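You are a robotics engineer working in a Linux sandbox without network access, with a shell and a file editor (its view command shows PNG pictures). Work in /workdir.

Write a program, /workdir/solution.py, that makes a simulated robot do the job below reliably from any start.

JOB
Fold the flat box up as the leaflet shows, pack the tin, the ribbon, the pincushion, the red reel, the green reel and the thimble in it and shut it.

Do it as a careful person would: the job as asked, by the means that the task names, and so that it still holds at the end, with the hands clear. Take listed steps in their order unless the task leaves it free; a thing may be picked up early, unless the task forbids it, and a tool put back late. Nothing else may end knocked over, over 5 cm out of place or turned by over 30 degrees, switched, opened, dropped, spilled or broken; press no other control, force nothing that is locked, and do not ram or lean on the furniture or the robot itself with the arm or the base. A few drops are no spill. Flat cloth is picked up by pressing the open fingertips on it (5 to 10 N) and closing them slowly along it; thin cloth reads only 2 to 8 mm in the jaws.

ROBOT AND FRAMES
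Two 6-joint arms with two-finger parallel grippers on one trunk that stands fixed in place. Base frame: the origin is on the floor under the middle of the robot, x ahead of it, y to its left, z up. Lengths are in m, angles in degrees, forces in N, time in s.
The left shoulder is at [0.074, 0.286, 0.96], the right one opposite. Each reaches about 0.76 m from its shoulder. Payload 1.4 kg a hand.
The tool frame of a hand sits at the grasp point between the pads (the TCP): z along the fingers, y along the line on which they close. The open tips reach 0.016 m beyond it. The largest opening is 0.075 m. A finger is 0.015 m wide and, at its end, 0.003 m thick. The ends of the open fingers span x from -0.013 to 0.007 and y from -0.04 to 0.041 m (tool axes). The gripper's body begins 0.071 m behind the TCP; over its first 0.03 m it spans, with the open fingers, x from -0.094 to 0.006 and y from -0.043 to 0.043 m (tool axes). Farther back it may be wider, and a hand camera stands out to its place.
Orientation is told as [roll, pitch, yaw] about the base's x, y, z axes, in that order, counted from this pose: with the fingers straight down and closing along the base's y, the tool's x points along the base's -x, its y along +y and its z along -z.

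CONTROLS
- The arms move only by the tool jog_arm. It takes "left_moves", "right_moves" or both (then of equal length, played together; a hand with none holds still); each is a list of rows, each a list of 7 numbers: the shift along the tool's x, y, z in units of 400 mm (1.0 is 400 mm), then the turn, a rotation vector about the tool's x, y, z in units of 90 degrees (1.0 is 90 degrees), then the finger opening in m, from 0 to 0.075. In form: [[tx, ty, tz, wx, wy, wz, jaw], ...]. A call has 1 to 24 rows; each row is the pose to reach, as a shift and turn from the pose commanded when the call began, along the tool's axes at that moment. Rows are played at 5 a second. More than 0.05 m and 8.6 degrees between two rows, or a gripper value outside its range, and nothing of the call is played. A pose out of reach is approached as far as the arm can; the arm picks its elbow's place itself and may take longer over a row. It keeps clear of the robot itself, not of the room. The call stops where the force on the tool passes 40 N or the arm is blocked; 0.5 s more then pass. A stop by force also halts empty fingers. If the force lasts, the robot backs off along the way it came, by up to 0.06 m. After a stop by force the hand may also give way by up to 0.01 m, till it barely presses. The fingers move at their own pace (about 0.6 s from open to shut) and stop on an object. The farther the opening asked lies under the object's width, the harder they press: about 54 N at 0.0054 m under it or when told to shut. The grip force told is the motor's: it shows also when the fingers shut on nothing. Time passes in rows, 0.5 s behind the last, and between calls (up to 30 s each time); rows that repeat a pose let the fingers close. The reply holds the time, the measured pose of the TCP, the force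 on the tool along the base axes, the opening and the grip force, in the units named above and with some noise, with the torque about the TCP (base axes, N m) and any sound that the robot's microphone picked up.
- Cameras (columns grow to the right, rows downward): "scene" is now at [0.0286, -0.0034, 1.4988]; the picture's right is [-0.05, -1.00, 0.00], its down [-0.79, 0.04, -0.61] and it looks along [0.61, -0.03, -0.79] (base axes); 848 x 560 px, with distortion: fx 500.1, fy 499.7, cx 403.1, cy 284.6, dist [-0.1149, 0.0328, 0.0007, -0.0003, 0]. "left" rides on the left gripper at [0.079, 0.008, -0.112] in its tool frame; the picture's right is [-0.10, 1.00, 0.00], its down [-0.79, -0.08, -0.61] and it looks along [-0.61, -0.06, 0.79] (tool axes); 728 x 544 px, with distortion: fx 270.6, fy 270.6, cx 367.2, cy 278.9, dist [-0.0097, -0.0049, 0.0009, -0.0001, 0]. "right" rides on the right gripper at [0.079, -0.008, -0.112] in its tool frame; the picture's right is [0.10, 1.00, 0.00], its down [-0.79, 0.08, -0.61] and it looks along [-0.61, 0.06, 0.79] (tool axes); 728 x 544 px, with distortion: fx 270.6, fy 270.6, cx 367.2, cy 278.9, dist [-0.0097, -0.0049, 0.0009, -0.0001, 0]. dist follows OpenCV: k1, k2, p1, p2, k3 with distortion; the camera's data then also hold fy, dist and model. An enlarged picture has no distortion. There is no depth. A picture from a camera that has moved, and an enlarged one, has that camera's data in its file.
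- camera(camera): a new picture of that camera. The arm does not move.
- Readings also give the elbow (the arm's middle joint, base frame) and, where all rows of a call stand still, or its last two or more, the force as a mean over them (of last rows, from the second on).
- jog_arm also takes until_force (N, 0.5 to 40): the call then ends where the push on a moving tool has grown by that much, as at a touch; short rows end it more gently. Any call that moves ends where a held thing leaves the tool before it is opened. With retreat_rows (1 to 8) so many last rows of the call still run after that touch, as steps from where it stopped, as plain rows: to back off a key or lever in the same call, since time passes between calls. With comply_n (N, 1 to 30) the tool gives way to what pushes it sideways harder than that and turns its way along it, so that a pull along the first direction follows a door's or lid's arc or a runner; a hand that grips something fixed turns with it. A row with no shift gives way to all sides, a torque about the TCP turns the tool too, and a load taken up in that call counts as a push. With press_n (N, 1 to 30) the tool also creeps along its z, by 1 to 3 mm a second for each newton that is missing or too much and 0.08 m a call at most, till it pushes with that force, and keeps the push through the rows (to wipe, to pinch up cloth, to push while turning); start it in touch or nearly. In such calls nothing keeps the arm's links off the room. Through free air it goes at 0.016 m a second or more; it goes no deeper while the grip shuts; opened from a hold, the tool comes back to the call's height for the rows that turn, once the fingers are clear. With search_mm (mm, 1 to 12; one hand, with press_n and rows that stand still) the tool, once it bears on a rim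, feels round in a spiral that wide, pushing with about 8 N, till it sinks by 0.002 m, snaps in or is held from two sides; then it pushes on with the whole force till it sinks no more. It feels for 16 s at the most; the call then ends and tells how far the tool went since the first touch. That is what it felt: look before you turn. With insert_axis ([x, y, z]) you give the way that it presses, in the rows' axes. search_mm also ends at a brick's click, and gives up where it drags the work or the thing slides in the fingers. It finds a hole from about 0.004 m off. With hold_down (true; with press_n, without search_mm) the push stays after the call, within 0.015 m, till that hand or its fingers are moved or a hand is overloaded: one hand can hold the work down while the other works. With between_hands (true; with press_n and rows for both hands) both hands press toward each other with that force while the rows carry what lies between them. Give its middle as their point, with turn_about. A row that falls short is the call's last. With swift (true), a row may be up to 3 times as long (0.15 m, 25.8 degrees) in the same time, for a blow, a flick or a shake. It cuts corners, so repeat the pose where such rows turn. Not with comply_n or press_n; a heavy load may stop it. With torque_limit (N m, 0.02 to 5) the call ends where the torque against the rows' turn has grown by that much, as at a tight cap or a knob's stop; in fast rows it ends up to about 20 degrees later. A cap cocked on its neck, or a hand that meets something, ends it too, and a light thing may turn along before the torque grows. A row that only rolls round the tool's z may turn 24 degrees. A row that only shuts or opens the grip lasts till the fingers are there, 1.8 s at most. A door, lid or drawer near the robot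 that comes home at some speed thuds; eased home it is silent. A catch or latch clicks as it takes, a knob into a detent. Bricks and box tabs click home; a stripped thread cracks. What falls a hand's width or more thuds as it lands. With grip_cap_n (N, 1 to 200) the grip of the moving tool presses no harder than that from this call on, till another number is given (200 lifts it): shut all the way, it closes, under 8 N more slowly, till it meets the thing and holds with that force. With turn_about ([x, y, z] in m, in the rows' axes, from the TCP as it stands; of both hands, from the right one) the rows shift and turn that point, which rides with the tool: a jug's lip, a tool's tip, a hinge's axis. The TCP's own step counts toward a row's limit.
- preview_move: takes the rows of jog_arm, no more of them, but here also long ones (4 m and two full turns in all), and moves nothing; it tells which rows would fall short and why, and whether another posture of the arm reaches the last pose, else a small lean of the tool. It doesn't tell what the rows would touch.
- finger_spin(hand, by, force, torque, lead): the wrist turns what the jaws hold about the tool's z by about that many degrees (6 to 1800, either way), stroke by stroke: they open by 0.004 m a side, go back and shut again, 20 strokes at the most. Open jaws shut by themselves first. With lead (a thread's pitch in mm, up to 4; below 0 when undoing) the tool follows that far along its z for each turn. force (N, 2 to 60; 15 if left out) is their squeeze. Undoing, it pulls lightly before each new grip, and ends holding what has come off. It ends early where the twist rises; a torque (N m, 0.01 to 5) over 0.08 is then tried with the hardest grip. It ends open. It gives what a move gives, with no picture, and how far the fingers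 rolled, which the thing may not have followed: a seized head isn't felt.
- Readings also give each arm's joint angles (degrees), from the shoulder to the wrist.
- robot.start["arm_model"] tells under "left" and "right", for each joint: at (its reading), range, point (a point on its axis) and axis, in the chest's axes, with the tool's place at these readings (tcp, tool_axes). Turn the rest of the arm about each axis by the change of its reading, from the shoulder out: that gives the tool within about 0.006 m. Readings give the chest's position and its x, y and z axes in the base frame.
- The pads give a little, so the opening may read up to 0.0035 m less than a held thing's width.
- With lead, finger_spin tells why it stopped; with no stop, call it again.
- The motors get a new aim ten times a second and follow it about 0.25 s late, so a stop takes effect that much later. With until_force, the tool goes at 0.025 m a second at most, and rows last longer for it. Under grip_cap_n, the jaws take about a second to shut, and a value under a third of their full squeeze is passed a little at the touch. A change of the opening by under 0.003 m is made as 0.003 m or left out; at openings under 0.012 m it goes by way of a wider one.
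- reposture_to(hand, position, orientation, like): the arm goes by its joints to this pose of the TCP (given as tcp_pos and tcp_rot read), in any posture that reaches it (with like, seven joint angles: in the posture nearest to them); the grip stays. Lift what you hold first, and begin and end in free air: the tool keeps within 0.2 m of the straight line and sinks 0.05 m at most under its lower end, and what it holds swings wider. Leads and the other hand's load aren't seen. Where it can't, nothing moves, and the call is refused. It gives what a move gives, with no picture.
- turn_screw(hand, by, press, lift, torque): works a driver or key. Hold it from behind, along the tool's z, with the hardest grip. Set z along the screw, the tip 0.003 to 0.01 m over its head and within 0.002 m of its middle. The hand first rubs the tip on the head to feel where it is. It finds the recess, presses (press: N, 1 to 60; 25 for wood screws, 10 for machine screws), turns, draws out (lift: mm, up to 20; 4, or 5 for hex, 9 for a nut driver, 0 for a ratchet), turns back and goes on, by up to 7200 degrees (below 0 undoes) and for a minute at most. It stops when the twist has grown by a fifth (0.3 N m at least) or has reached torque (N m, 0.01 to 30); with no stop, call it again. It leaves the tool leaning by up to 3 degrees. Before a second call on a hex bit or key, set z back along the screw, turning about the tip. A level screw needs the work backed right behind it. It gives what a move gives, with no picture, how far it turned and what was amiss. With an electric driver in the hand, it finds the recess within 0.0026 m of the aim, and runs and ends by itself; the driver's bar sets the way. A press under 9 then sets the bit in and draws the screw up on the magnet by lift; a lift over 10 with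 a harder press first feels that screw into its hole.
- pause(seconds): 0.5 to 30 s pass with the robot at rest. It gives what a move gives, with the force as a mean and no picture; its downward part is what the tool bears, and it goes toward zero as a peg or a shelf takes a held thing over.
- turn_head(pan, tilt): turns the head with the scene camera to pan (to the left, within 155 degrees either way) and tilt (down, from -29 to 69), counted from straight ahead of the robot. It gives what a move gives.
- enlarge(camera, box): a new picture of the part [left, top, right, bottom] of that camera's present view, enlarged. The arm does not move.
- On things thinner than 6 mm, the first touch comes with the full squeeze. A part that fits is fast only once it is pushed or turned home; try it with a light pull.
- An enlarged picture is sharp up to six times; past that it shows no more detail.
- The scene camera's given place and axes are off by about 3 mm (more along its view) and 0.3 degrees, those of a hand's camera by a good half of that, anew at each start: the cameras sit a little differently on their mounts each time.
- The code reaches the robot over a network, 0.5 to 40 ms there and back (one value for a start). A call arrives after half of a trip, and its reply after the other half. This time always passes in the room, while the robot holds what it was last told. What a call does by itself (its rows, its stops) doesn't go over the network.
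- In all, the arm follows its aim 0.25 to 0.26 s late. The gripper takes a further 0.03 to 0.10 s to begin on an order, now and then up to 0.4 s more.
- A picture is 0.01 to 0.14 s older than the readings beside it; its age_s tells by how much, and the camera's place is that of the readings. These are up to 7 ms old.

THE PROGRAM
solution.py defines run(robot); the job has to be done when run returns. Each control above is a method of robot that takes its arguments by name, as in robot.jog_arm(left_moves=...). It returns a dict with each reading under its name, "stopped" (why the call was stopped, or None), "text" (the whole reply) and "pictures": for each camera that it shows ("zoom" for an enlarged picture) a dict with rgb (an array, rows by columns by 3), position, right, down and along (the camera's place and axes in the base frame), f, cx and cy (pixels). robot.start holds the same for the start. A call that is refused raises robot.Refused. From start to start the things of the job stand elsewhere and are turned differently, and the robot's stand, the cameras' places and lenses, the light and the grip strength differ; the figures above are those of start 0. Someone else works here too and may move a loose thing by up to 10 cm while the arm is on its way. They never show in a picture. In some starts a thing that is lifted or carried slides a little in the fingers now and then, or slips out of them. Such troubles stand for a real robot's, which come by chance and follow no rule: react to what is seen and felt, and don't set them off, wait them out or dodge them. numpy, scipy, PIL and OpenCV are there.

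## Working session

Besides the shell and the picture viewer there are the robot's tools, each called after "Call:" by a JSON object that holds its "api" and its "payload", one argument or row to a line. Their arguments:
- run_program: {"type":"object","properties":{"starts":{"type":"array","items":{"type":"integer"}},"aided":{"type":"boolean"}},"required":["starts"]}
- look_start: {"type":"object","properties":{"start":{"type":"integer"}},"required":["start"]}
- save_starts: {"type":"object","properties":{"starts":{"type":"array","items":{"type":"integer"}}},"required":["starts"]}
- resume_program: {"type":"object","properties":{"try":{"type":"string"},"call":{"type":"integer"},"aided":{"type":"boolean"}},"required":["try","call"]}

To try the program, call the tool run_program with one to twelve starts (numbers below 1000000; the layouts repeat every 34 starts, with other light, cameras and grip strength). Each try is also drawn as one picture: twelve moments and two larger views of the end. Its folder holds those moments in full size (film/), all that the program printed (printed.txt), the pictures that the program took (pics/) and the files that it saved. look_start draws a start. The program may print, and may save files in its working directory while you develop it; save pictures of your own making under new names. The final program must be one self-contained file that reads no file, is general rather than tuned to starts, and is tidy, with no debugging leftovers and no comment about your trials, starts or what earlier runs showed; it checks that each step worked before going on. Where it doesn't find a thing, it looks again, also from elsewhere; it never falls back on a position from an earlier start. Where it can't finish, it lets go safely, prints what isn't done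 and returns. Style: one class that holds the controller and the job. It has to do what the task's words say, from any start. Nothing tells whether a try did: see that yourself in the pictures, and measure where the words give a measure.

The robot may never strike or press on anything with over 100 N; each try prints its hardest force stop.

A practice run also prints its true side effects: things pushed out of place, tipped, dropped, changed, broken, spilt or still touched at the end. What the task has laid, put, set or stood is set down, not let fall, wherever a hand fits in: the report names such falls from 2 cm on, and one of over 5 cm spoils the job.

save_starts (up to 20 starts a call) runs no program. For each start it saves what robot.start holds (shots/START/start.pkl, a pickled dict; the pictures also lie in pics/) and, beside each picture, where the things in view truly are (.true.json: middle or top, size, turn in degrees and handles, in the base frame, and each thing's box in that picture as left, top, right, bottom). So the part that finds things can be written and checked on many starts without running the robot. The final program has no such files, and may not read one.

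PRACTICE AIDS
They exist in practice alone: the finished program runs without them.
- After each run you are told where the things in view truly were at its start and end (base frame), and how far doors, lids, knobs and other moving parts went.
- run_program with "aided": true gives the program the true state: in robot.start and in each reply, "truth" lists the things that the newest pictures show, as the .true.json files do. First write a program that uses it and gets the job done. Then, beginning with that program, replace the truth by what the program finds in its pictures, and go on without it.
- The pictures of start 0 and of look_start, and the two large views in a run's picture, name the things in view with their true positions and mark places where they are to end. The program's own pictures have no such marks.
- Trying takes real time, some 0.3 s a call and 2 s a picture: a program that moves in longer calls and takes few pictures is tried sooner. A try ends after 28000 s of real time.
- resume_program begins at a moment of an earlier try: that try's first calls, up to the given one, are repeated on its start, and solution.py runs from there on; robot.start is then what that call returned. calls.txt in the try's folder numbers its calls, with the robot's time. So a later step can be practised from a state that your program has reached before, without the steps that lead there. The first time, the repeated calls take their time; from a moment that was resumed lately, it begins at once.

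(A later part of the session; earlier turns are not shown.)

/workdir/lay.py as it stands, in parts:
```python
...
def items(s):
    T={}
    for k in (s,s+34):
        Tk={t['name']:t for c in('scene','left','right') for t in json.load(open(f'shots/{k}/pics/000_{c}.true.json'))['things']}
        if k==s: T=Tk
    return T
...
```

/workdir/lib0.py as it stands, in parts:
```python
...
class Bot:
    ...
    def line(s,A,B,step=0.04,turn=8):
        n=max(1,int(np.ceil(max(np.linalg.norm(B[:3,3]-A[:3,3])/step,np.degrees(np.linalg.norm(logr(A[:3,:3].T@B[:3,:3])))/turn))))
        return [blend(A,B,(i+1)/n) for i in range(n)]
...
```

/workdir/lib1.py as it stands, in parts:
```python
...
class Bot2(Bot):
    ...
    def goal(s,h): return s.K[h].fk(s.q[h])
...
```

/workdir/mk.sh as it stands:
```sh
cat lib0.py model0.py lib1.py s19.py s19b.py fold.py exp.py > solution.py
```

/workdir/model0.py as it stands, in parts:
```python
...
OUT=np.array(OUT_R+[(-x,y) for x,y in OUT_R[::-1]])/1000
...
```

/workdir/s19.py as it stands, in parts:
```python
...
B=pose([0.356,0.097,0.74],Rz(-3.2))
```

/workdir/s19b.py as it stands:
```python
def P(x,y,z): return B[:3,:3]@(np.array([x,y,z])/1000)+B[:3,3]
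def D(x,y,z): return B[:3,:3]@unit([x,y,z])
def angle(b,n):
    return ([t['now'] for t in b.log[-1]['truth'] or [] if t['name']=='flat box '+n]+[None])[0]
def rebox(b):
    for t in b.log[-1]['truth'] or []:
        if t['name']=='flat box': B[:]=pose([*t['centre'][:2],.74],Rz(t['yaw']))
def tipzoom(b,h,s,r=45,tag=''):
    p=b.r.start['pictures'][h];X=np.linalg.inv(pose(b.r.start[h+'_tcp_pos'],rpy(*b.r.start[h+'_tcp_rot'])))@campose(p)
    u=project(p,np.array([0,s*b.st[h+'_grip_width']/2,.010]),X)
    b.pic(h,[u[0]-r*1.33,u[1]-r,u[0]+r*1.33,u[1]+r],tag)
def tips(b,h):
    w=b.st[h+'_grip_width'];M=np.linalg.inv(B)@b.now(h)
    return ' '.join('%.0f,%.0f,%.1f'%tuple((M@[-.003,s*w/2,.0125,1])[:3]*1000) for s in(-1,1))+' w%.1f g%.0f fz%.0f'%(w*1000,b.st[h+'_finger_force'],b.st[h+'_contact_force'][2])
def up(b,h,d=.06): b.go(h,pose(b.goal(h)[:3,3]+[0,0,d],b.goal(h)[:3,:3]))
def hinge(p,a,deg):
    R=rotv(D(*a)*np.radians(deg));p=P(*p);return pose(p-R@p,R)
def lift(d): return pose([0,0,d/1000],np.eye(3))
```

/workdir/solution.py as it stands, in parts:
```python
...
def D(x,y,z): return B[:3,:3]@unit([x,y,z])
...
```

```bash
cd /workdir && mkdir -p old && mv cal1.py cal2.py cal3.py kp.py geo.py gv.py rect.py tab.py top.py old/ && cp lib1.py s19b.py fold.py exp.py dry.py old/
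cat > p1_head.py <<'E'
"""Folds a flat mailer box, packs six sewing things in it and shuts it. Lengths are in mm."""
import cv2
import numpy as np
from scipy.spatial.transform import Rotation

LEFT, RIGHT = 'left', 'right'
HANDS = (LEFT, RIGHT)
X, Y, Z = np.eye(3)
ZERO = np.zeros(3)


class Failed(Exception):
    """A step did not have the effect that it should have."""


def unit(v):
    return np.asarray(v, float) / np.linalg.norm(v)


def sin(degrees):
    return np.sin(np.radians(degrees))


def cos(degrees):
    return np.cos(np.radians(degrees))


def rotation(vector):
    return cv2.Rodrigues(np.asarray(vector, float))[0]


def rotation_vector(matrix):
    return Rotation.from_matrix(matrix).as_rotvec()


def pose(position=ZERO, axes=np.eye(3)):
    result = np.eye(4)
    result[:3, :3], result[:3, 3] = axes, position
    return result


def shift(x=0, y=0, z=0):
    return pose((x, y, z))


def turn(axis, degrees, point=ZERO):
    """The turn about the line through point."""
    axes = rotation(unit(axis) * np.radians(degrees))
    return pose(point - axes @ point, axes)


def apply(frame, points):
    return np.asarray(points, float) @ frame[:3, :3].T + frame[:3, 3]


def inverse(frame):
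    return pose(-frame[:3, 3] @ frame[:3, :3], frame[:3, :3].T)


def blend(a, b, share):
    return pose(a[:3, 3] + share * (b[:3, 3] - a[:3, 3]),
                a[:3, :3] @ rotation(share * rotation_vector(a[:3, :3].T @ b[:3, :3])))


def stages(a, b, length, degrees):
    """How many steps of that length and turn lead from one pose to the other."""
    angle = np.degrees(np.linalg.norm(rotation_vector(a[:3, :3].T @ b[:3, :3])))
    return max(1, int(np.ceil(max(np.linalg.norm(b[:3, 3] - a[:3, 3]) / length, angle / degrees))))


def tool(tip, along, camera):
    """The pose with the fingertips at tip, the fingers pointing along and the camera on the given side."""
    z = unit(along)
    x = unit(camera - z * (z @ camera))
    return pose(tip, np.c_[x, np.cross(z, x), z])


def leaning(toward, degrees):
    """Straight down, tipped so that the fingers point that many degrees toward a level direction."""
    return unit(toward) * sin(degrees) - Z * cos(degrees)


def key(target, jaw=None, force=ZERO, moment=ZERO, rows=1):
    """A point of a path: fingertip pose, opening, and the force and moment that the hand exerts there."""
    return target, jaw, np.r_[force, moment].astype(float), rows


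# The arms.
MOVING = [0, 1, 3, 4, 5, 6]                                # the joints of a reading that exist
STIFFNESS = np.array([80e3, 80e3, 80e3, 10e3, 10e3, 10e3])   # N mm per radian
FRICTION = np.radians([0.22, 1.35, 1.0, 0.8, 0.75, 0.85])    # how far a joint trails its command
TIP = shift(-3, 0, 12.5)                                   # between the fingertips, in the tool frame
DOWN = np.diag([-1.0, 1, -1])                              # the tool's axes at roll, pitch and yaw 0
OPEN = 75
PARK = {LEFT: tool((300, 520, 900), leaning((1, 1, 0), 15), -X - Y),
        RIGHT: tool((300, -400, 900), leaning((1, 0, 0), 15), -X)}
E
cat > p2_arm.py <<'E'


class BoxPacker:
    """Controller, vision and job. Paths are given in the frame self.box: its origin is on the table
    under the middle of the box's base, x runs along the front wall and y toward the lid."""

    def __init__(self, robot):
        self.robot = robot
        self.state = dict(robot.start)
        self.box = shift(z=740)
        self.chain, self.offset = {}, {}
        self.goal, self.sent, self.jaw = {}, {}, {}
        self.load, self.bias, self.lead, self.strain = {}, {}, {}, {}
        chest = pose(np.multiply(self.state['chest position'], 1000), np.transpose(self.state['chest axes']))
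        for hand in HANDS:
            model = robot.start['arm_model'][hand]
            axes = np.array(model['axis'])[MOVING] @ chest[:3, :3].T
            end = Rotation.from_matrix(np.transpose(model['tool_axes'])).as_matrix()
            self.chain[hand] = dict(
                zero=np.radians(model['at'])[MOVING], limits=np.radians(model['range'])[MOVING].T,
                points=apply(chest, np.array(model['point'])[MOVING] * 1000),
                axes=axes / np.linalg.norm(axes, axis=1)[:, None],
                tip=chest @ pose(np.multiply(model['tcp'], 1000), end) @ TIP)
            self.offset[hand] = np.zeros(6)
            self.jaw[hand] = self.width(hand)

    # ---------------------------------------------------------------- readings and kinematics

    def call(self, name, **arguments):
        reply = getattr(self.robot, name)(**arguments)
        self.state.update(reply)
        return reply

    def width(self, hand):
        return self.state[hand + '_grip_width'] * 1000

    def forward(self, hand, joints):
        """The fingertip pose and its Jacobian at these joint angles."""
        chain, frame, points, axes = self.chain[hand], np.eye(4), [], []
        for point, axis, angle in zip(chain['points'], chain['axes'], joints - chain['zero']):
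            points.append(apply(frame, point))
            axes.append(frame[:3, :3] @ axis)
            step = rotation(axis * angle)
            frame = frame @ pose(point - step @ point, step)
        frame = frame @ chain['tip']
        return frame, np.vstack([np.cross(axes, frame[:3, 3] - points).T, np.transpose(axes)])

    def solve(self, hand, target, joints, offset=None, firm=200):
        """The readings nearest to joints that put the fingertips at target (base frame), within
        the joints' ranges, and the miss that remains; firm is the mm that a radian counts for."""
        offset = self.offset[hand] if offset is None else offset
        low, high = self.chain[hand]['limits'] + np.radians([[2, 2, 10, 1, 5, 2], [-2, -2, -5, -1, -5, -2]])
        weights = np.array([1, 1, 1, firm, firm, firm])
        joints = np.clip(joints, low, high)
        for _ in range(40):
            frame, jacobian = self.forward(hand, joints + offset)
            miss = weights * np.r_[target[:3, 3] - frame[:3, 3], rotation_vector(target[:3, :3] @ frame[:3, :3].T)]
            jacobian = jacobian * weights[:, None]
            for _ in range(2):
                step = np.linalg.solve(jacobian.T @ jacobian + 10 * np.eye(6), jacobian.T @ miss)
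                jacobian[:, ((joints <= low) & (step < 0)) | ((joints >= high) & (step > 0))] = 0
            if np.abs(step).max() < 2e-5:
                break
            joints = np.clip(joints + step * min(1, 0.4 / np.abs(step).max()), low, high)
        return joints, np.abs(miss).max()

    def posture(self, hand, target, firm=200):
        """As solve, from a plain elbow-up posture whose roll suits the target."""
        chain = self.chain[hand]
        away = target[:3, 3] - 200 * target[:3, 2] - chain['points'][0]
        heading = np.arctan2(away[1], away[0])
        joints = np.r_[heading * np.sign(chain['axes'][0][2]), np.radians([35, 85, 50, 90, 0])]
        camera = self.forward(hand, joints)[0][:3, :3].T @ target[:3, 0]
        joints[5] = -np.arctan2(camera[1], camera[0]) * np.sign(-chain['axes'][5] @ chain['tip'][:3, 2])
        return self.solve(hand, target, joints, firm=firm)

    def reaches(self, hand, *targets):
        return all(self.posture(hand, self.box @ target)[1] < 0.5 for target in targets)

    def joints(self, hand):
        """The joint readings, sharpened by the finer reading of the tool's pose."""
        axes = Rotation.from_euler('xyz', self.state[hand + '_tcp_rot'], degrees=True).as_matrix() @ DOWN
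        read = pose(np.multiply(self.state[hand + '_tcp_pos'], 1000), axes) @ TIP
        joints = np.radians(self.state[hand + '_joint angles'])[MOVING]
        frame, jacobian = self.forward(hand, joints)
        miss = np.r_[read[:3, 3] - frame[:3, 3], rotation_vector(axes @ frame[:3, :3].T)]
        weights = np.array([1, 1, 1, 200, 200, 200])
        jacobian = jacobian * weights[:, None]
        return joints + np.linalg.solve(jacobian.T @ jacobian + 1e3 * np.eye(6), jacobian.T @ (miss * weights))

    def where(self, hand):
        """The measured fingertip pose."""
        return inverse(self.box) @ self.forward(hand, self.joints(hand) + self.offset[hand])[0]

    def aim(self, hand):
        """The fingertip pose last asked for."""
        return inverse(self.box) @ self.forward(hand, self.goal[hand] + self.offset[hand])[0]

    # ---------------------------------------------------------------- motion

    def relax(self, hand):
        """Makes the command equal to where the arm stands."""
        joints = np.radians(self.state[hand + '_joint angles'])[MOVING]
        sent = self.forward(hand, joints)[0] @ inverse(TIP)
        angles = Rotation.from_matrix(sent[:3, :3] @ DOWN).as_euler('xyz', degrees=True)
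        self.call('reposture_to', hand=hand, position=(sent[:3, 3] / 1000).tolist(),
                  orientation=angles.tolist(), like=self.state[hand + '_joint angles'])
        self.goal[hand], self.sent[hand] = joints, sent
        for store in (self.load, self.bias, self.lead, self.strain):
            store[hand] = np.zeros(6)

    def commands(self, hand, joints, load):
        """The tool pose to send so that the soft joints come to rest at joints while exerting load."""
        strain = self.forward(hand, joints)[1].T @ load / STIFFNESS + self.bias[hand]
        change = 10 * (joints - self.goal[hand]) + strain - self.strain[hand]
        self.lead[hand] = np.clip(self.lead[hand] + np.clip(change, -0.025, 0.025), -FRICTION, FRICTION)
        self.goal[hand], self.strain[hand], self.load[hand] = joints, strain, load
        low, high = self.chain[hand]['limits'] + np.radians([[0.5, 0.5, 4, 0.3, 1, 0.5], [-0.5, -0.5, -1, -0.3, -1, -0.5]])
        return self.forward(hand, np.clip(joints + strain + self.lead[hand], low, high))[0] @ inverse(TIP)

    def play(self, plans, **options):
        """Plays, for one hand or both, rows of (joints, opening, load in the base frame)."""
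        rows = {hand: [] for hand in plans}
        last = {hand: self.sent[hand] for hand in plans}
        for i in range(max(map(len, plans.values()))):
            now = {hand: plan[min(i, len(plan) - 1)] for hand, plan in plans.items()}
            targets = {hand: self.commands(hand, joints, load) for hand, (joints, _, load) in now.items()}
            count = max(stages(last[hand], targets[hand], 48, 8.3) for hand in plans)
            for hand in plans:
                self.jaw[hand] = float(np.clip(now[hand][1], 0, OPEN))
                rows[hand] += [(blend(last[hand], targets[hand], (k + 1) / count), self.jaw[hand]) for k in range(count)]
            last = targets
        for first in range(0, len(rows[hand]), 24):
            moves = {}
            for hand in plans:
                part = rows[hand][first:first + 24]
                steps = [inverse(self.sent[hand]) @ target for target, _ in part]
                moves[hand + '_moves'] = [
                    np.r_[step[:3, 3] / 400, rotation_vector(step[:3, :3]) / (np.pi / 2), jaw / 1000].tolist()
                    for step, (_, jaw) in zip(steps, part)]
                self.sent[hand] = part[-1][0]
            stopped = self.call('jog_arm', **moves, **options)['stopped']
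            if stopped:
                for hand in plans:
                    self.relax(hand)
                raise Failed(f'the arm was stopped: {stopped}')

    def plan(self, hand, keys, pace=16):
        """Rows along straight lines through the keys."""
        joints, jaw, load = self.goal[hand], self.jaw[hand], self.load[hand]
        start, rows = self.box @ self.aim(hand), []
        for target, next_jaw, next_load, least in keys:
            target = self.box @ target
            next_jaw = jaw if next_jaw is None else next_jaw
            next_load = (next_load.reshape(2, 3) @ self.box[:3, :3].T).ravel()
            count = max(least, stages(start, target, pace, pace / 4))
            for share in np.linspace(0, 1, count + 1)[1:]:
                joints, miss = self.solve(hand, blend(start, target, share), joints)
                if miss > 8:
                    raise Failed(f'the {hand} hand cannot reach {target[:3, 3].round()}')
                rows.append((joints, jaw + share * (next_jaw - jaw), load + share * (next_load - load)))
            start, jaw, load = target, next_jaw, next_load
        return rows

    def move(self, hand, *keys, pace=16, rest=1, **options):
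        rows = self.plan(hand, keys, pace)
        self.play({hand: rows + rows[-1:] * rest}, **options)

    def correct(self, hand, gain=0.8):
        """Adds what the arm lags behind its aim to the commands that follow."""
        most = np.radians([3, 4, 4, 12, 12, 8])
        self.bias[hand] = np.clip(self.bias[hand] + gain * (self.goal[hand] - self.joints(hand)), -most, most)

    def settle(self, hand, tolerance=1.5):
        """Brings the fingertips, in free air, to their aim."""
        for _ in range(3):
            if np.linalg.norm((self.where(hand) - self.aim(hand))[:3, 3]) < tolerance:
                return
            self.correct(hand, 1)
            self.play({hand: [(self.goal[hand], self.jaw[hand], self.load[hand])] * 3})

    def track(self, hand, keys, stride=3, **options):
        """Moves through the keys against a load that is only roughly known."""
        for first in range(0, len(keys), stride):
            self.move(hand, *keys[first:first + stride], **options)
            self.correct(hand)

    def grip(self, hand, jaw, cap=200):
        """Sets the opening with the hand at rest and tells the width that results."""
        self.play({hand: [(self.goal[hand], jaw, self.load[hand])] * 3}, grip_cap_n=cap)
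        return self.width(hand)

    def unload(self, hand):
        """Eases off all force."""
        bias, load = self.bias[hand], self.load[hand]
        if bias.any() or load.any():
            jacobian = self.forward(hand, self.goal[hand])[1]
            self.load[hand] = load + np.linalg.lstsq(jacobian.T, bias * STIFFNESS, rcond=1e-5)[0]
            self.bias[hand] = np.zeros(6)
            self.move(hand, key(self.aim(hand), rows=3), rest=0)

    def travel(self, hand, target, jaw=None, height=110):
        """Goes up to the height, over, and down to the target."""
        self.unload(hand)
        start, target = self.box @ self.aim(hand), self.box @ target
        final, miss = self.posture(hand, target)
        if miss > 8:
            raise Failed(f'the {hand} hand cannot reach {target[:3, 3].round()}')
        level = max(self.box[2, 3] + height, min(start[2, 3], target[2, 3]))
        columns = []
        for frame, joints in ((start, self.goal[hand]), (target, final)):
            rise = max(0, level - frame[2, 3])
            columns.append([joints])
            for z in np.linspace(0, rise, int(np.ceil(rise / 25)) + 1)[1:]:
                columns[-1].append(self.solve(hand, shift(z=z) @ frame, columns[-1][-1], firm=30)[0])
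        first, last = columns[0][-1], columns[1][-1]
        ends = [self.forward(hand, joints + self.offset[hand])[0] for joints in (first, last)]
        count = max(stages(*ends, 36, 360), int(np.degrees(np.abs(last - first).max()) / 6) + 1)
        over = []
        for share in np.linspace(0, 1, count + 1)[1:-1]:
            joints = first + share * (last - first)
            frame = self.forward(hand, joints + self.offset[hand])[0]
            frame[2, 3] = ends[0][2, 3] + share * (ends[1][2, 3] - ends[0][2, 3])
            over.append(self.solve(hand, frame, joints, firm=30)[0])
        jaw = self.jaw[hand] if jaw is None else jaw
        rows = [(joints, self.jaw[hand], np.zeros(6)) for joints in columns[0]]
        rows += [(joints, jaw, np.zeros(6)) for joints in over + columns[1][::-1] + [final] * 2]
        self.play({hand: rows})

    def park(self, hand, height=110):
        self.travel(hand, inverse(self.box) @ PARK[hand], height=height)
E
python3 - <<'E'
import pickle
s=pickle.load(open('/workdir/shots/19/start.pkl','rb'));print([k for k in s]);print(s['chest position'],s['chest axes'])
for k in (0,3,7,14): s=pickle.load(open(f'/workdir/shots/{k}/start.pkl','rb'));print(s['chest position'],s['chest axes'],s['head pan, tilt'], s['left_tcp_pos'], s['right_tcp_pos'])
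E
```

```text
['stopped', 'text', 'clock', 'left_tcp_pos', 'left_tcp_rot', 'left_contact_force', 'left_moment', 'left_grip_width', 'left_finger_force', 'left_joint angles', 'left_elbow', 'right_tcp_pos', 'right_tcp_rot', 'right_contact_force', 'right_moment', 'right_grip_width', 'right_finger_force', 'right_joint angles', 'right_elbow', 'chest position', 'chest axes', 'head pan, tilt', 'pictures', 'arm_model']
[-0.0001, 0.0, 0.9601] [[1.0, -0.0004, 0.0], [0.0004, 1.0, 0.0], [0.0, 0.0, 1.0]]
[0.0, 0.0, 0.9601] [[1.0, -0.0004, 0.0], [0.0004, 1.0, 0.0], [0.0, 0.0, 1.0]] [-2.6, 52.5] [0.2688, 0.0506, 0.9502] [0.2175, -0.507, 0.9892]
[0.0, 0.0001, 0.96] [[1.0, -0.0004, 0.0], [0.0004, 1.0, 0.0], [0.0, 0.0, 1.0]] [16.8, 63.8] [0.3624, 0.2489, 0.9499] [0.3467, -0.4958, 0.9523]
[0.0, -0.0001, 0.96] [[1.0, -0.0004, 0.0], [0.0004, 1.0, 0.0], [0.0, 0.0, 1.0]] [0.9, 61.0] [0.3023, 0.1439, 1.0139] [0.3398, -0.1988, 0.9505]
[-0.0002, 0.0, 0.96] [[1.0, -0.0004, 0.0], [0.0004, 1.0, 0.0], [0.0, 0.0, 1.0]] [16.8, 59.4] [0.2644, 0.0569, 0.9533] [0.24, -0.4902, 1.0176]
```

```bash
cd /workdir && cat >> p1_head.py <<'E'

# The blank: where its creases lie, and how wide the panels are.
SIDE, WALL, EAR, FRONT, CARD = 86.5, 53.5, 63.3, -66.5, 3


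def astride(crease, out, inner, z, jaw, lean=0, camera=Y):
    """The jaws across a crease: one tip inner mm outward of it at height z, the other farther out."""
    tip = crease + out * inner + Z * z
    return turn(np.cross(out, Z), lean, tip) @ tool(tip + out * jaw / 2, -Z, camera)
E
cat > p3_see.py <<'E'
E
cat > p4_job.py <<'E'

    # ---------------------------------------------------------------- handling card

    def outward(self, hand, spot):
        """The level direction in which the arm reaches for the spot."""
        away = np.asarray(spot) - apply(inverse(self.box), self.chain[hand]['points'][0])
        return unit(away * [1, 1, 0])

    def hold(self, hand, x, y, force=16, toward=None, least=25):
        """Presses the card on the table with shut fingers, leaning as little as the reach allows."""
        spot = np.array([x, y, CARD + 1])
        toward = self.outward(hand, spot) if toward is None else toward
        for lean in range(least, 56, 5):
            target = tool(spot, leaning(toward, lean), np.cross(Z, toward) * (1 if hand == RIGHT else -1))
            if self.reaches(hand, shift(*toward * 15) @ target):
                break
        self.travel(hand, shift(z=14) @ target, jaw=0)
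        self.settle(hand, 3)
        self.move(hand, key(target, rows=3), key(target, force=-Z * force, rows=4))

    def pinch(self, hand, target, jaw=50, thick=CARD):
        """Takes a standing panel by its faces from above."""
        self.travel(hand, target, jaw)
        self.settle(hand, 2.5)
        width = self.grip(hand, 0)
        if not thick - 2.5 < width < thick + 3.5:
            raise Failed(f'the {hand} hand holds {width:.1f} mm instead of the card')

    def scissor(self, crease, out, angle):
        """Stands a slightly raised side wall up: one tip stays in the crease, the other closes on it."""
        def across(inner, z, jaw, lean=-2):
            return astride(crease, out, inner, z, jaw, lean)
        span, fold = WALL * cos(angle), np.cross(out, Z)
        self.travel(LEFT, across(-8, 12, OPEN), OPEN)
        self.settle(LEFT)
        self.move(LEFT, key(across(-6, CARD, OPEN), force=-4 * Z, rows=3),
                  key(across(-1.5, CARD, span + 6), span + 6, -10 * Z, rows=4),
                  key(across(-1.5, CARD, span), span, -10 * Z, rows=2),
                  key(across(-1.5, max(6, WALL * (1 - sin(angle)) - 3), 0, 0), 0, -3 * Z, 300 * fold, rows=10),
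                  rest=2, grip_cap_n=200)
        if not 0.5 < self.width(LEFT) < 10:
            raise Failed('the side wall did not come up')

    def stroke(self, crease, out, radius, axes, angles, moment):
        """Keys along which shut fingers push a panel round its crease."""
        keys = []
        for angle in angles:
            along, normal = out * cos(angle) + Z * sin(angle), Z * cos(angle) - out * sin(angle)
            gap = CARD / 2 + np.abs(normal @ axes) @ [10, 2.5, 0]
            tip = crease + Z * CARD / 2 + along * radius - normal * gap
            keys.append(key(pose(tip, axes), force=normal * moment * (0.4 + angle / 150) / radius))
        return keys

    # ---------------------------------------------------------------- the side walls

    def start_far_side(self):
        """Grips the far back ear by its edges, one tip in the slit beside it, and tips the side up."""
        crease = np.array([SIDE, 95, 0])
        self.hold(RIGHT, 30, -35)
        self.travel(LEFT, astride(crease, X, -5, 12, 66, -2), 66)
        self.settle(LEFT)
        down = astride(crease, X, -5, CARD, 66, -2)
        self.move(LEFT, key(down, force=-5 * Z, rows=3), key(down, force=-12 * Z, moment=-150 * Y, rows=2))
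        width = self.grip(LEFT, 0, cap=30)
        self.show('shut', 0)
        if not 43 < width < 50:
            raise Failed('the ear was not caught')

        def tipped(angle, jaw=width, lift=0):
            return turn(-Y, angle, crease + Z * CARD / 2) @ astride(crease, X, 3.5, CARD / 2 + lift, jaw)
        self.move(LEFT, key(tipped(0), force=-4 * Z, moment=-90 * Y, rows=2),
                  *[key(tipped(angle), force=-4 * Z, moment=-(300 + 2 * angle) * Y) for angle in range(4, 53, 4)], rest=8)
        self.show('top')
        self.move(LEFT, *[key(tipped(angle), force=-2 * Z) for angle in range(48, 19, -4)])
        self.show('back')
        self.jaw[LEFT] = width
        self.move(LEFT, key(tipped(20, 56), 56, rows=3), key(tipped(20, 56, 20), rows=6), key(tipped(5, 56, 60)))
        self.show('out')

    def start_near_side(self):
        """Stands the far side up, then creases the near one by lifting the rest while it is held down."""
        self.hold(RIGHT, -105, -30, 14)
        self.scissor(np.array([SIDE, 20, 0]), X, 20)
        self.show('scissor')
        held = self.aim(LEFT)

        def lifted(angle):
            return shift(2 * SIDE * (cos(angle) - 1), 0, 2 * SIDE * sin(angle)) @ turn(-Y, angle / 4, SIDE * X) @ held
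        self.track(LEFT, [key(lifted(angle), force=1.5 * Z, moment=-100 * Y) for angle in range(4, 53, 4)], 5)
        self.call('pause', seconds=2)
        self.show('lifted')
        self.unload(LEFT)
        self.move(LEFT, *[key(lifted(angle)) for angle in range(48, 19, -4)])
        self.unload(RIGHT)
        self.park(RIGHT)
        self.move(LEFT, *[key(lifted(angle)) for angle in range(16, -1, -4)])
        self.let_go(X)

    def let_go(self, out):
        """Opens the jaws from a side wall, leaving it room to spring outward."""
        self.move(LEFT, key(shift(*out * 18) @ self.aim(LEFT), 60, rows=5))

    def raise_near_side(self):
        self.scissor(np.array([-SIDE, 20, 0]), -X, 20)
        self.show('scissor')
        self.let_go(-X)

    def overfold_side(self, sign):
        """Pushes a side wall far past upright, so that it springs back to about upright."""
        crease, out = np.array([sign * SIDE, 20, 0]), sign * X
        self.hold(RIGHT, -sign * 15, -35, 20)
        axes = tool(ZERO, leaning(-Y, 15), Y)[:3, :3]
        keys = self.stroke(crease, out, 42, axes, np.arange(42, 157, 6), 200)
        self.travel(LEFT, shift(*out * 14) @ keys[0][0], 0)
        self.track(LEFT, keys)
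        self.call('pause', seconds=3)
        self.show('over')
        self.unload(LEFT)
        self.move(LEFT, *[key(target) for target, *_ in keys[-3:2:-2]])

    def fold_ear(self, across, lengthwise):
        """Takes an ear from above and turns it well past square."""
        hinge = np.array([across * SIDE, lengthwise * EAR, 0])
        camera = lengthwise * across * Y
        grip = tool(hinge + lengthwise * 42 * Y + 38 * Z, leaning(-camera, 15), camera)

        def turned(angle):
            return turn(across * lengthwise * Z, angle, hinge) @ grip
        self.pinch(LEFT, shift(x=12 * across) @ turned(8), 60)
        self.move(LEFT, *[key(turned(angle)) for angle in range(14, 147, 6)], pace=24, rest=8)
        self.show('ear')
        self.move(LEFT, *[key(turned(angle)) for angle in range(140, 79, -6)], pace=24)
        self.grip(LEFT, 30)
E
cat > dev.py <<'E'


import pickle, base64, time
np.set_printoptions(precision=1, suppress=True, linewidth=200)
class Dev(BoxPacker):
    def __init__(s, robot):
        s.log=[];s.ckpt={};s.count=0;s.truth={}
        if SAVED:
            s.__dict__.update(pickle.loads(base64.b64decode(SAVED)));s.robot=robot;s.state.update(robot.start)
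        else:
            BoxPacker.__init__(s, robot)
    def call(s, name, **k):
        r=BoxPacker.call(s, name, **k);s.count+=1
        x=[l for l in r['text'].split('\n') if l and not l.startswith(('clock','left','right','chest','head','stops so far','stopped'))]
        if x and name=='jog_arm': print('   note',' '.join(x)[:150])
        if r.get('pictures') and name in('camera','enlarge'):
            s.truth={t['name'].replace('flat box ',''):t for t in r.get('truth') or []}
            s.log.append(dict(pic=list(r['pictures'].values())[0],cam=k['camera'],truth=r.get('truth'),count=s.count,box=s.box.copy(),joints={h:s.joints(h) for h in HANDS},state={a:b for a,b in s.state.items() if a not in('pictures','truth','text','arm_model')}))
        return r
    def mark(s, name):
        d={k:v for k,v in s.__dict__.items() if k not in('robot','log','ckpt')};d['state']={a:b for a,b in s.state.items() if a not in('pictures','truth','text')}
        s.ckpt[name]=(s.count,pickle.dumps(d));print('#',name,s.count,'t%.0f'%s.state['clock'])
    def parts(s):
        o=' '.join('%s=%.0f'%(''.join(w[0] for w in n.split()),t['now']) for n,t in s.truth.items() if 'now' in t and abs(t['now'])>1.5)
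        t=s.truth.get('flat box')
        if t:
            c=apply(inverse(s.box),np.multiply(t['centre'],1000));o+=' box(%.0f,%.0f,%.0f y%.0f t%.0f)'%(*c,t['yaw']-np.degrees(np.arctan2(s.box[1,0],s.box[0,0])),t['tilt'])
        return o
    def hand(s,h):
        return '%s(%.0f,%.0f,%.1f) e(%.0f,%.0f,%.0f) w%.1f f(%.0f,%.0f,%.0f)'%(h[0],*s.where(h)[:3,3],*(s.where(h)-s.aim(h))[:3,3],s.width(h),*s.state[h+'_contact_force'])
    def show(s, tag, cam=LEFT, hands=(LEFT,)):
        if cam: s.call('camera',camera=cam)
        print('  ',tag,*[s.hand(h) for h in hands],s.parts() if cam else '')
    def zoom(s, tag='', at=(0,0,30), size=170):
        if not hasattr(s,'sc'): s.sc={k:v for k,v in s.call('camera',camera='scene')['pictures']['scene'].items() if k!='rgb'}
        p=s.sc;d=np.array([p['right'],p['down'],p['along']])@(apply(s.box,at)-np.multiply(p['position'],1000));u=d[:2]/d[2]*p['f']+[p['cx'],p['cy']];r=size*p['f']/d[2]
        s.call('enlarge',camera='scene',box=np.clip([u[0]-r,u[1]-r*.66,u[0]+r,u[1]+r*.66],0,[848,560,848,560]).tolist());print('  ',tag,s.parts())
    def locate(s, tag='locate', cam=LEFT):
        s.call('camera',camera=cam)
        if 'flat box' not in s.truth: s.call('camera',camera='scene')
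        print('  ',tag,s.parts());t=s.truth.get('flat box')
        if t: s.box=shift(t['centre'][0]*1000,t['centre'][1]*1000,740)@turn(Z,t['yaw'])
def run(robot):
    d=Dev(robot)
    try:
        go=START is None
        for name,step in STEPS:
            go=go or name==START
            if go:
                d.mark(name)
                if name==STOP: break
                step(d)
        else: d.mark('end')
    except Failed as e: print('FAILED',e)
    finally:
        pickle.dump(d.log,open('log.pkl','wb'));pickle.dump(d.ckpt,open('ckpt.pkl','wb'))
E
cat > exp.py <<'E'
def begin(s):
    s.offset={'left': np.radians([-0.34, 0.15, 0.7, -0.84, 0.55, 3.64]), 'right': np.radians([-2.09, 0.73, 0.8, 2.84, 0.0, 2.44])}
    for h in HANDS: s.relax(h)
    s.call('turn_head',pan=25,tilt=62)
    s.park(RIGHT)
    s.box=shift(356,97,740)@turn(Z,-3.2)
def drag(s,spot,motion,N=10):
    t=tool((*spot,CARD),-Z,-X)
    s.travel(LEFT,shift(z=10)@t,OPEN)
    s.move(LEFT,key(t,rows=3),key(t,force=-N*Z,rows=3))
    s.track(LEFT,[key(turn(Z,motion[2]*f,np.array([*spot,0])+np.array([*motion[:2],0])*f)@shift(motion[0]*f,motion[1]*f)@t,force=-N*Z) for f in np.linspace(0,1,13)[1:]],4)
    s.show('dragged',0);s.unload(LEFT);s.move(LEFT,key(shift(z=80)@s.aim(LEFT)));s.locate(str(motion))
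def drags(s):
    drag(s,(0,0),(30,100,0))
    drag(s,(0,0),(0,0,40))
    drag(s,(0,180),(0,0,-40))
    drag(s,(0,0),(0,60,-20))
    for i in range(2):
        m=inverse(s.box)@shift(390,200,740);drag(s,(0,0),(m[0,3],m[1,3],np.degrees(np.arctan2(m[1,0],m[0,0]))))
def up(s,tag='up'):
    s.unload(LEFT);s.travel(LEFT,tool((0,60,130),-Z,Y));s.locate(tag)
def ears(s):
    s.hold(RIGHT,-30,-160,16,least=35)
    for a,b in((1,1),(-1,1),(1,-1),(-1,-1)): s.fold_ear(a,b)
    up(s);s.park(RIGHT);s.park(LEFT);s.zoom()
STEPS=[('begin',begin),('drags',drags),('far',lambda s:(s.start_far_side(),up(s))),('near',lambda s:(s.start_near_side(),up(s))),('near2',lambda s:(s.raise_near_side(),up(s))),
 ('over1',lambda s:(s.overfold_side(1),up(s))),('over2',lambda s:(s.overfold_side(-1),up(s))),('ears',ears)]
E
cat > mk.py <<'E'
# mk.py [run step] [stop=name]: builds solution.py; with run+step it embeds that checkpoint and prints the call to resume from
import sys,glob,pickle,base64
a=[x for x in sys.argv[1:] if '=' not in x];o=dict(x.split('=') for x in sys.argv[1:] if '=' in x);saved=start=None
if a:
    d=sorted(glob.glob('runs/*'))[-1] if a[0]=='-' else glob.glob(f'runs/{int(a[0]):03d}_*')[0]
    n,b=pickle.load(open(d+'/ckpt.pkl','rb'))[a[1]];saved=base64.b64encode(b).decode();start=a[2] if len(a)>2 else a[1];print('resume',d[5:],n)
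src=''.join(open(f).read() for f in('p1_head.py','p2_arm.py','p3_see.py','p4_job.py','dev.py',o.get('exp','exp')+'.py'))
open('solution.py','w').write(src+f'\nSAVED={saved!r}\nSTART={start!r}\nSTOP={o.get("stop")!r}\n')
E
cat > dry.py <<'E'
# kinematic mock: dry.py [x,y,yaw] [-v]; reports limits, hand-hand and plate clearances per step
import pickle,sys,numpy as np,base64
G={};exec(open('solution.py').read(),G);globals().update({k:G[k] for k in('pose','rotation','rotation_vector','Rotation','inverse','apply','TIP','DOWN','HANDS','shift','turn','Z')})
BOX=[np.array(a.split(','),float) for a in sys.argv[1:] if ',' in a]
def links(K,h,q):
    c=K.chain[h];T=np.eye(4);P=[];A=[]
    for p,a,d in zip(c['points'],c['axes'],q-c['zero']):
        P.append(apply(T,p));A.append(T[:3,:3]@a);R=rotation(a*d);T=T@pose(p-R@p,R)
    return T@c['tip']@inverse(TIP),P,A
def spheres(K,h,q,jaw):
    T,P,A=links(K,h,q);L=[]
    for s in(-1,1):
        L+=[(-3,s*(jaw/2+2),8,6),(-8,s*(jaw/2+4),-8,10),(-8,s*(jaw/2+7),-30,13),(-32,s*(jaw/2+7),-32,13)]+[(x,s*(jaw/2+12),-58,14) for x in(-8,-30,-52,-74)]
    L+=[(x,y,-84,16) for x in(-10,-44,-78) for y in(-29,0,29)]+[(-44,0,z,31) for z in(-105,-130,-155)]+[(90,0,-122,18),(55,0,-127,8),(20,0,-127,8)]
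    L=np.array(L);C2=[P[4],P[4]-A[4]*40,P[3]]+[P[3]+(P[2]-P[3])*f for f in(.2,.4,.6,.8,1)]
    return np.vstack([apply(T,L[:,:3]),C2]),np.r_[L[:,3],[38]*8]
class Mock:
    class Refused(Exception):pass
    def __init__(s,n):
        s.start=pickle.load(open(f'shots/{n}/start.pkl','rb'));s.K=G['BoxPacker'](s);s.pics=s.start['pictures']
        if G['SAVED']: d=pickle.loads(base64.b64decode(G['SAVED']));s.start=d['state'];s.K.chain=d['chain'];s.K.state=dict(s.start)
        s.st=dict(s.start);s.q={h:s.K.joints(h) for h in HANDS};s.T={h:links(s.K,h,s.q[h])[0] for h in HANDS};s.jaw={h:75 for h in HANDS};s.reset()
    def reset(s): s.m=dict(hands=(999,0),plate=(999,0),low=(999,0),far=(0,0))
    def sense(s,h):
        q=s.dev.goal[h];T=links(s.K,h,q)[0];s.st[h+'_tcp_pos']=(T[:3,3]/1000).tolist();s.st[h+'_tcp_rot']=Rotation.from_matrix(T[:3,:3]@DOWN).as_euler('xyz',degrees=True).tolist();s.st[h+'_joint angles']=np.insert(np.degrees(q),2,0).tolist()
    def row(s,plans):
        for i in range(max(map(len,plans.values()))):
            for h,p in plans.items(): s.q[h],s.jaw[h],_=p[min(i,len(p)-1)]
            (a,ra),(b,rb)=[spheres(s.K,h,s.q[h]+s.dev.offset[h],s.jaw[h]) for h in HANDS];n=s.dev.count
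            s.m['hands']=min(s.m['hands'],(round((np.linalg.norm(a[:,None]-b,axis=2)-ra[:,None]-rb).min()),n))
            for h,c,r in(('l',a,ra),('r',b,rb)):
                s.m['plate']=min(s.m['plate'],(round((np.hypot(np.maximum(c[:,0]-160,0),np.maximum(np.abs(c[:,2]-885)-10,0))-r).min()),n,h))
                s.m['low']=min(s.m['low'],(round((c[8:,2]-r[8:])[np.r_[4:8,8:len(r)-8]].min()-740),n,h))
            s.m['far']=max(s.m['far'],(round((a[:,0]+ra)[a[:,2]<950].max(initial=0)),n))
    def jog_arm(s,**k):
        for h in HANDS:
            if h+'_moves' in k: s.sense(h);s.st[h+'_grip_width']=s.dev.jaw[h]/1000 or Width()
        return dict(s.st,text='',stopped=None)
    def camera(s,camera): return dict(s.st,text='',pictures={camera:s.pics[camera]})
    def enlarge(s,camera,box): return dict(s.st,text='',pictures={'zoom':s.pics[camera]})
    def __getattr__(s,n): return lambda **k:dict(s.st,text='')
class Width(float):
    def __new__(c,v=.003): return float.__new__(c,v)
    def __mul__(s,o): return Width(float(s)*o)
    def __lt__(s,o): return True
    def __gt__(s,o): return True
M=Mock(19);D=G['Dev'];play,mark,init=D.play,D.mark,D.__init__
def init2(s,r): init(s,r);M.dev=s
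def play2(s,plans,**k): M.row(plans);play(s,plans,**k)
def mark2(s,name):
    if M.m['hands'][0]<999: print('  %-8s'%M.name,*['%s %s'%(k,'/'.join(map(str,v))) for k,v in M.m.items()],'!!' if M.m['hands'][0]<15 or M.m['plate'][0]<25 else '')
    M.reset();M.name=name
    if BOX and name not in('begin',):
        b=BOX[min(len(BOX)-1,getattr(s,'phase',0))];s.box=shift(*b[:2],740)@turn(Z,b[2])
D.play,D.mark,D.__init__=play2,mark2,init2
G['print']=print if '-v' in sys.argv else lambda *a,**k:print(*a,'in',M.name,M.dev.count) if a[0]=='FAILED' else None
G['pickle']=type('P',(),dict(dump=staticmethod(lambda *a:None),loads=staticmethod(pickle.loads),dumps=staticmethod(lambda *a:b'')));G['open']=lambda *a:None
G['run'](M)
E
cat > pp.sh <<'E'
d=$(ls -d runs/* | tail -1); head -${1:-60} $d/printed.txt | cut -c1-170
E
python3 mk.py && time python3 dry.py 390,200,0; python3 dry.py 360,170,0;  python3 dry.py 430,280,0
```

```text
  begin    hands 177/3 plate 94/3/r low 215/3/r far 325/3 
  drags    hands 387/4 plate 94/4/r low 59/5/l far 539/10 
  far      hands -26/61 plate 84/65/l low 26/65/l far 588/64 !!
  near     hands -7/76 plate -1/76/r low 56/79/l far 590/79 !!
  near2    hands 459/96 plate 48/96/l low 60/97/l far 446/100 
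  over1    hands -7/118 plate 88/103/r low 59/105/r far 570/106 !!
  over2    hands -27/126 plate 50/124/l low 59/121/r far 416/136 !!
  ears     hands -6/165 plate 43/152/l low 50/141/r far 545/157 !!
  begin    hands 177/3 plate 94/3/r low 215/3/r far 325/3 
  drags    hands 387/4 plate 89/4/l low 59/5/l far 508/10 
  far      hands 0/61 plate 56/65/l low 26/65/l far 558/64 !!
  near     hands -12/76 plate -18/76/r low 56/79/l far 559/79 !!
  near2    hands 422/96 plate 18/96/l low 60/97/l far 416/100 !!
  over1    hands -9/118 plate 58/103/r low 59/105/r far 540/106 !!
  over2    hands -28/126 plate 20/124/l low 59/121/r far 386/136 !!
  ears     hands -6/165 plate 13/152/l low 50/141/r far 515/157 !!
  begin    hands 177/3 plate 94/3/r low 215/3/r far 325/3 
  drags    hands 387/4 plate 94/4/r low 59/5/l far 578/10 
  far      hands -57/58 plate 94/58/r low 26/65/l far 628/64 !!
  near     hands -3/77 plate 39/76/r low 43/75/r far 632/79 !!
  near2    hands 514/96 plate 88/96/l low 60/97/l far 486/100 
  over1    hands 22/103 plate 94/103/r low 50/105/r far 643/106 
  over2    hands -10/125 plate 90/124/l low 43/123/r far 457/134 !!
  ears     hands -6/164 plate 83/151/l low 43/139/r far 585/156 !!
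real	0m2.314s
user	0m2.358s
sys	0m0.072s
```

```bash
cd /workdir && python3 - <<'E'
s=open('dry.py').read()
s=s.replace("            s.m['hands']=min(","            dd=np.linalg.norm(a[:,None]-b,axis=2)-ra[:,None]-rb\n            if round(dd.min())<s.m['hands'][0]: s.worst=(a,ra,b,rb,s.dev.box.copy(),np.unravel_index(dd.argmin(),dd.shape))\n            s.m['hands']=min(")
s=s.replace("    M.reset();M.name=name","    if M.m['hands'][0]<60: PICS.append(draw(M.name,*M.worst))\n    M.reset();M.name=name")
s=s.replace("M=Mock(19)","""import cv2
exec(open('model0.py').read().split('def project')[0]);PICS=[]
def draw(name,a,ra,b,rb,B,ij):
    im=np.full((520,330,3),255,np.uint8);k=.6;c=B[:3,3]
    top=lambda p:(int(165-(p[1]-c[1])*k),int(150-(p[0]-c[0])*k));side=lambda p:(int(165-(p[1]-c[1])*k),int(515-(p[2]-740)*k))
    cv2.polylines(im,[np.array([top(p) for p in apply(B,np.c_[OUT*1000,0*OUT[:,0]])])],True,(0,150,0));cv2.line(im,top([160,900]),top([160,-900]),(0,0,0))
    for f in(top,side):
        for P,R,col,i in((a,ra,(200,0,0),ij[0]),(b,rb,(0,0,200),ij[1])):
            for j,(p,r) in enumerate(zip(P,R)): cv2.circle(im,f(p),int(r*k),col,2 if j==i else 1)
    cv2.putText(im,name,(3,15),0,.6,(0,0,0));return im
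M=Mock(19)""")
s+="if PICS: cv2.imwrite('tmp/m1.png',np.hstack(PICS[:6]))\n"
open('dry.py','w').write(s)
E
python3 dry.py 390,200,0 >/dev/null
```

```text
(no output)
```

View /workdir/tmp/m1.png

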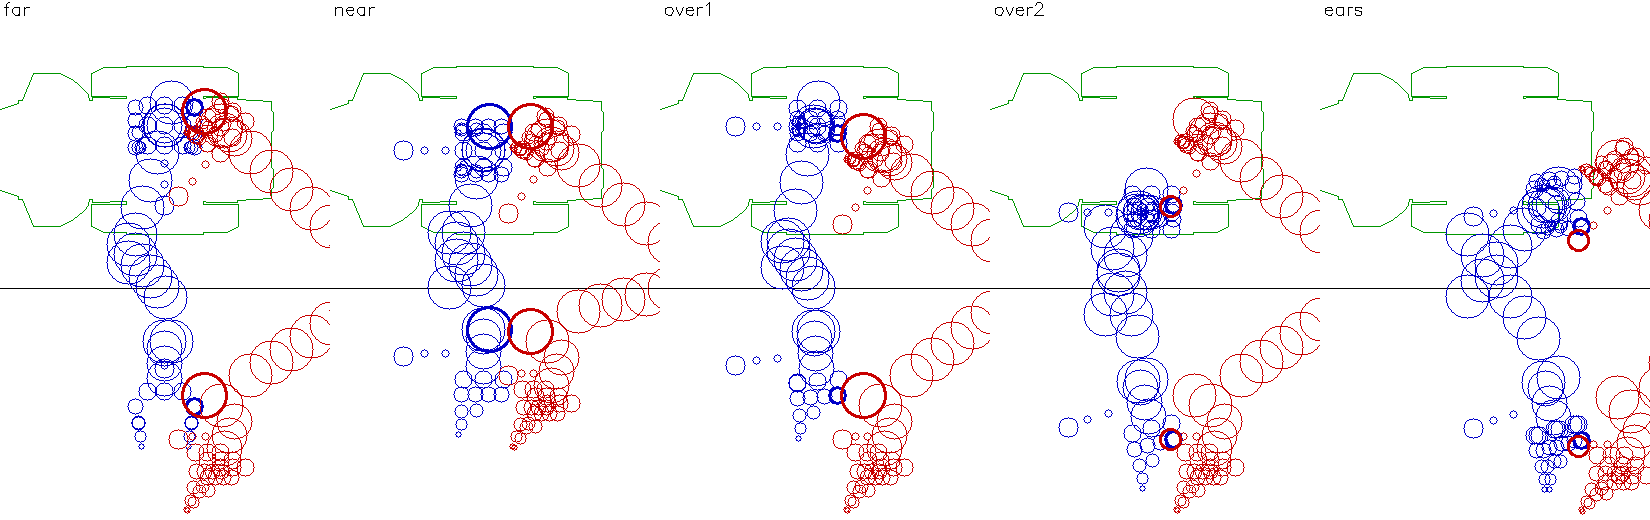

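```bash
cd /workdir && python3 - <<'E'
s=open('p4_job.py').read()
a=s.index("    def outward");b=s.index("    def pinch")
s=s[:a]+'''    def hold(self, hand, x, y, force=16, heading=75, least=35, flip=False):
        """Presses the card on the table with shut fingers that point toward the heading."""
        toward = X * cos(heading) + Y * sin(heading)
        for lean in range(least, 56, 5):
            target = tool((x, y, CARD + 1), leaning(toward, lean), np.cross(Z, toward) * (1 if flip == (hand == LEFT) else -1))
            if self.reaches(hand, shift(*toward * 15) @ target):
                break
        self.travel(hand, shift(z=14) @ target, jaw=0)
        self.settle(hand, 3)
        self.move(hand, key(target, rows=3), key(target, force=-Z * force, rows=4))

'''+s[b:]
s=s.replace("self.hold(RIGHT, 30, -35)","self.hold(RIGHT, 20, -45, heading=85)").replace("crease = np.array([SIDE, 95, 0])","crease = np.array([SIDE, 98, 0])")
s=s.replace("self.hold(RIGHT, -105, -30, 14)","self.hold(RIGHT, -105, -35, 14, heading=65, flip=True)").replace("self.scissor(np.array([SIDE, 20, 0]), X, 20)","self.scissor(np.array([SIDE, 45, 0]), X, 20)")
s=s.replace("self.hold(RIGHT, -sign * 15, -35, 20)","self.hold(RIGHT, -sign * 15, -35, 20, heading=85 if sign > 0 else 60, flip=sign < 0)").replace("np.array([sign * SIDE, 20, 0]), sign * X","np.array([sign * SIDE, 30, 0]), sign * X").replace("leaning(-Y, 15), Y)[:3, :3]","leaning(-Y, 20), Y)[:3, :3]")
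open('p4_job.py','w').write(s)
s=open('exp.py').read().replace("tool((0,60,130),-Z,Y)","tool((0,190,130),-Z,Y)").replace("s.hold(RIGHT,-30,-160,16,least=35)","s.hold(RIGHT,-20,-165,16,heading=90,least=45)");open('exp.py','w').write(s)
s=open('dry.py').read().replace("[38]*8","[32,34]+[36]*6");open('dry.py','w').write(s)
E
python3 mk.py; python3 dry.py 360,170,0;  python3 dry.py 430,280,0; python3 dry.py 390,200,0
```

```text
  begin    hands 180/3 plate 94/3/r low 215/3/r far 325/3 
  drags    hands 387/4 plate 89/4/l low 59/5/l far 502/10 
  far      hands 17/58 plate 58/64/l low 26/64/l far 552/63 
  near     hands 88/89 plate -16/75/r low 41/77/r far 554/79 !!
  near2    hands 426/96 plate 18/96/l low 60/97/l far 416/100 !!
  over1    hands 31/112 plate 68/103/r low 50/104/r far 566/105 
  over2    hands -11/131 plate 19/124/l low 41/123/r far 386/136 !!
  ears     hands -22/158 plate 13/153/l low 36/142/r far 515/158 !!
  begin    hands 180/3 plate 94/3/r low 215/3/r far 325/3 
  drags    hands 387/4 plate 94/4/r low 59/5/l far 572/10 
  far      hands -19/58 plate 94/58/r low 20/60/r far 622/64 !!
  near     hands 57/90 plate 48/76/r low 20/75/r far 626/80 
  near2    hands 518/97 plate 88/97/l low 60/98/l far 486/101 
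  over1    hands 48/114 plate 94/104/r low 36/106/r far 637/107 
  over2    hands -11/133 plate 89/126/l low 36/122/r far 456/138 !!
  ears     hands -29/159 plate 83/154/l low 36/144/r far 585/159 !!
  begin    hands 180/3 plate 94/3/r low 215/3/r far 325/3 
  drags    hands 387/4 plate 94/4/r low 59/5/l far 533/10 
  far      hands -12/58 plate 85/64/l low 26/64/l far 582/63 !!
  near     hands 82/89 plate 8/75/r low 41/77/r far 585/79 !!
  near2    hands 463/96 plate 48/96/l low 60/97/l far 446/100 
  over1    hands 31/112 plate 94/103/r low 50/104/r far 597/105 
  over2    hands -11/131 plate 49/124/l low 41/123/r far 416/136 !!
  ears     hands -24/158 plate 43/153/l low 36/142/r far 545/158 !!
```

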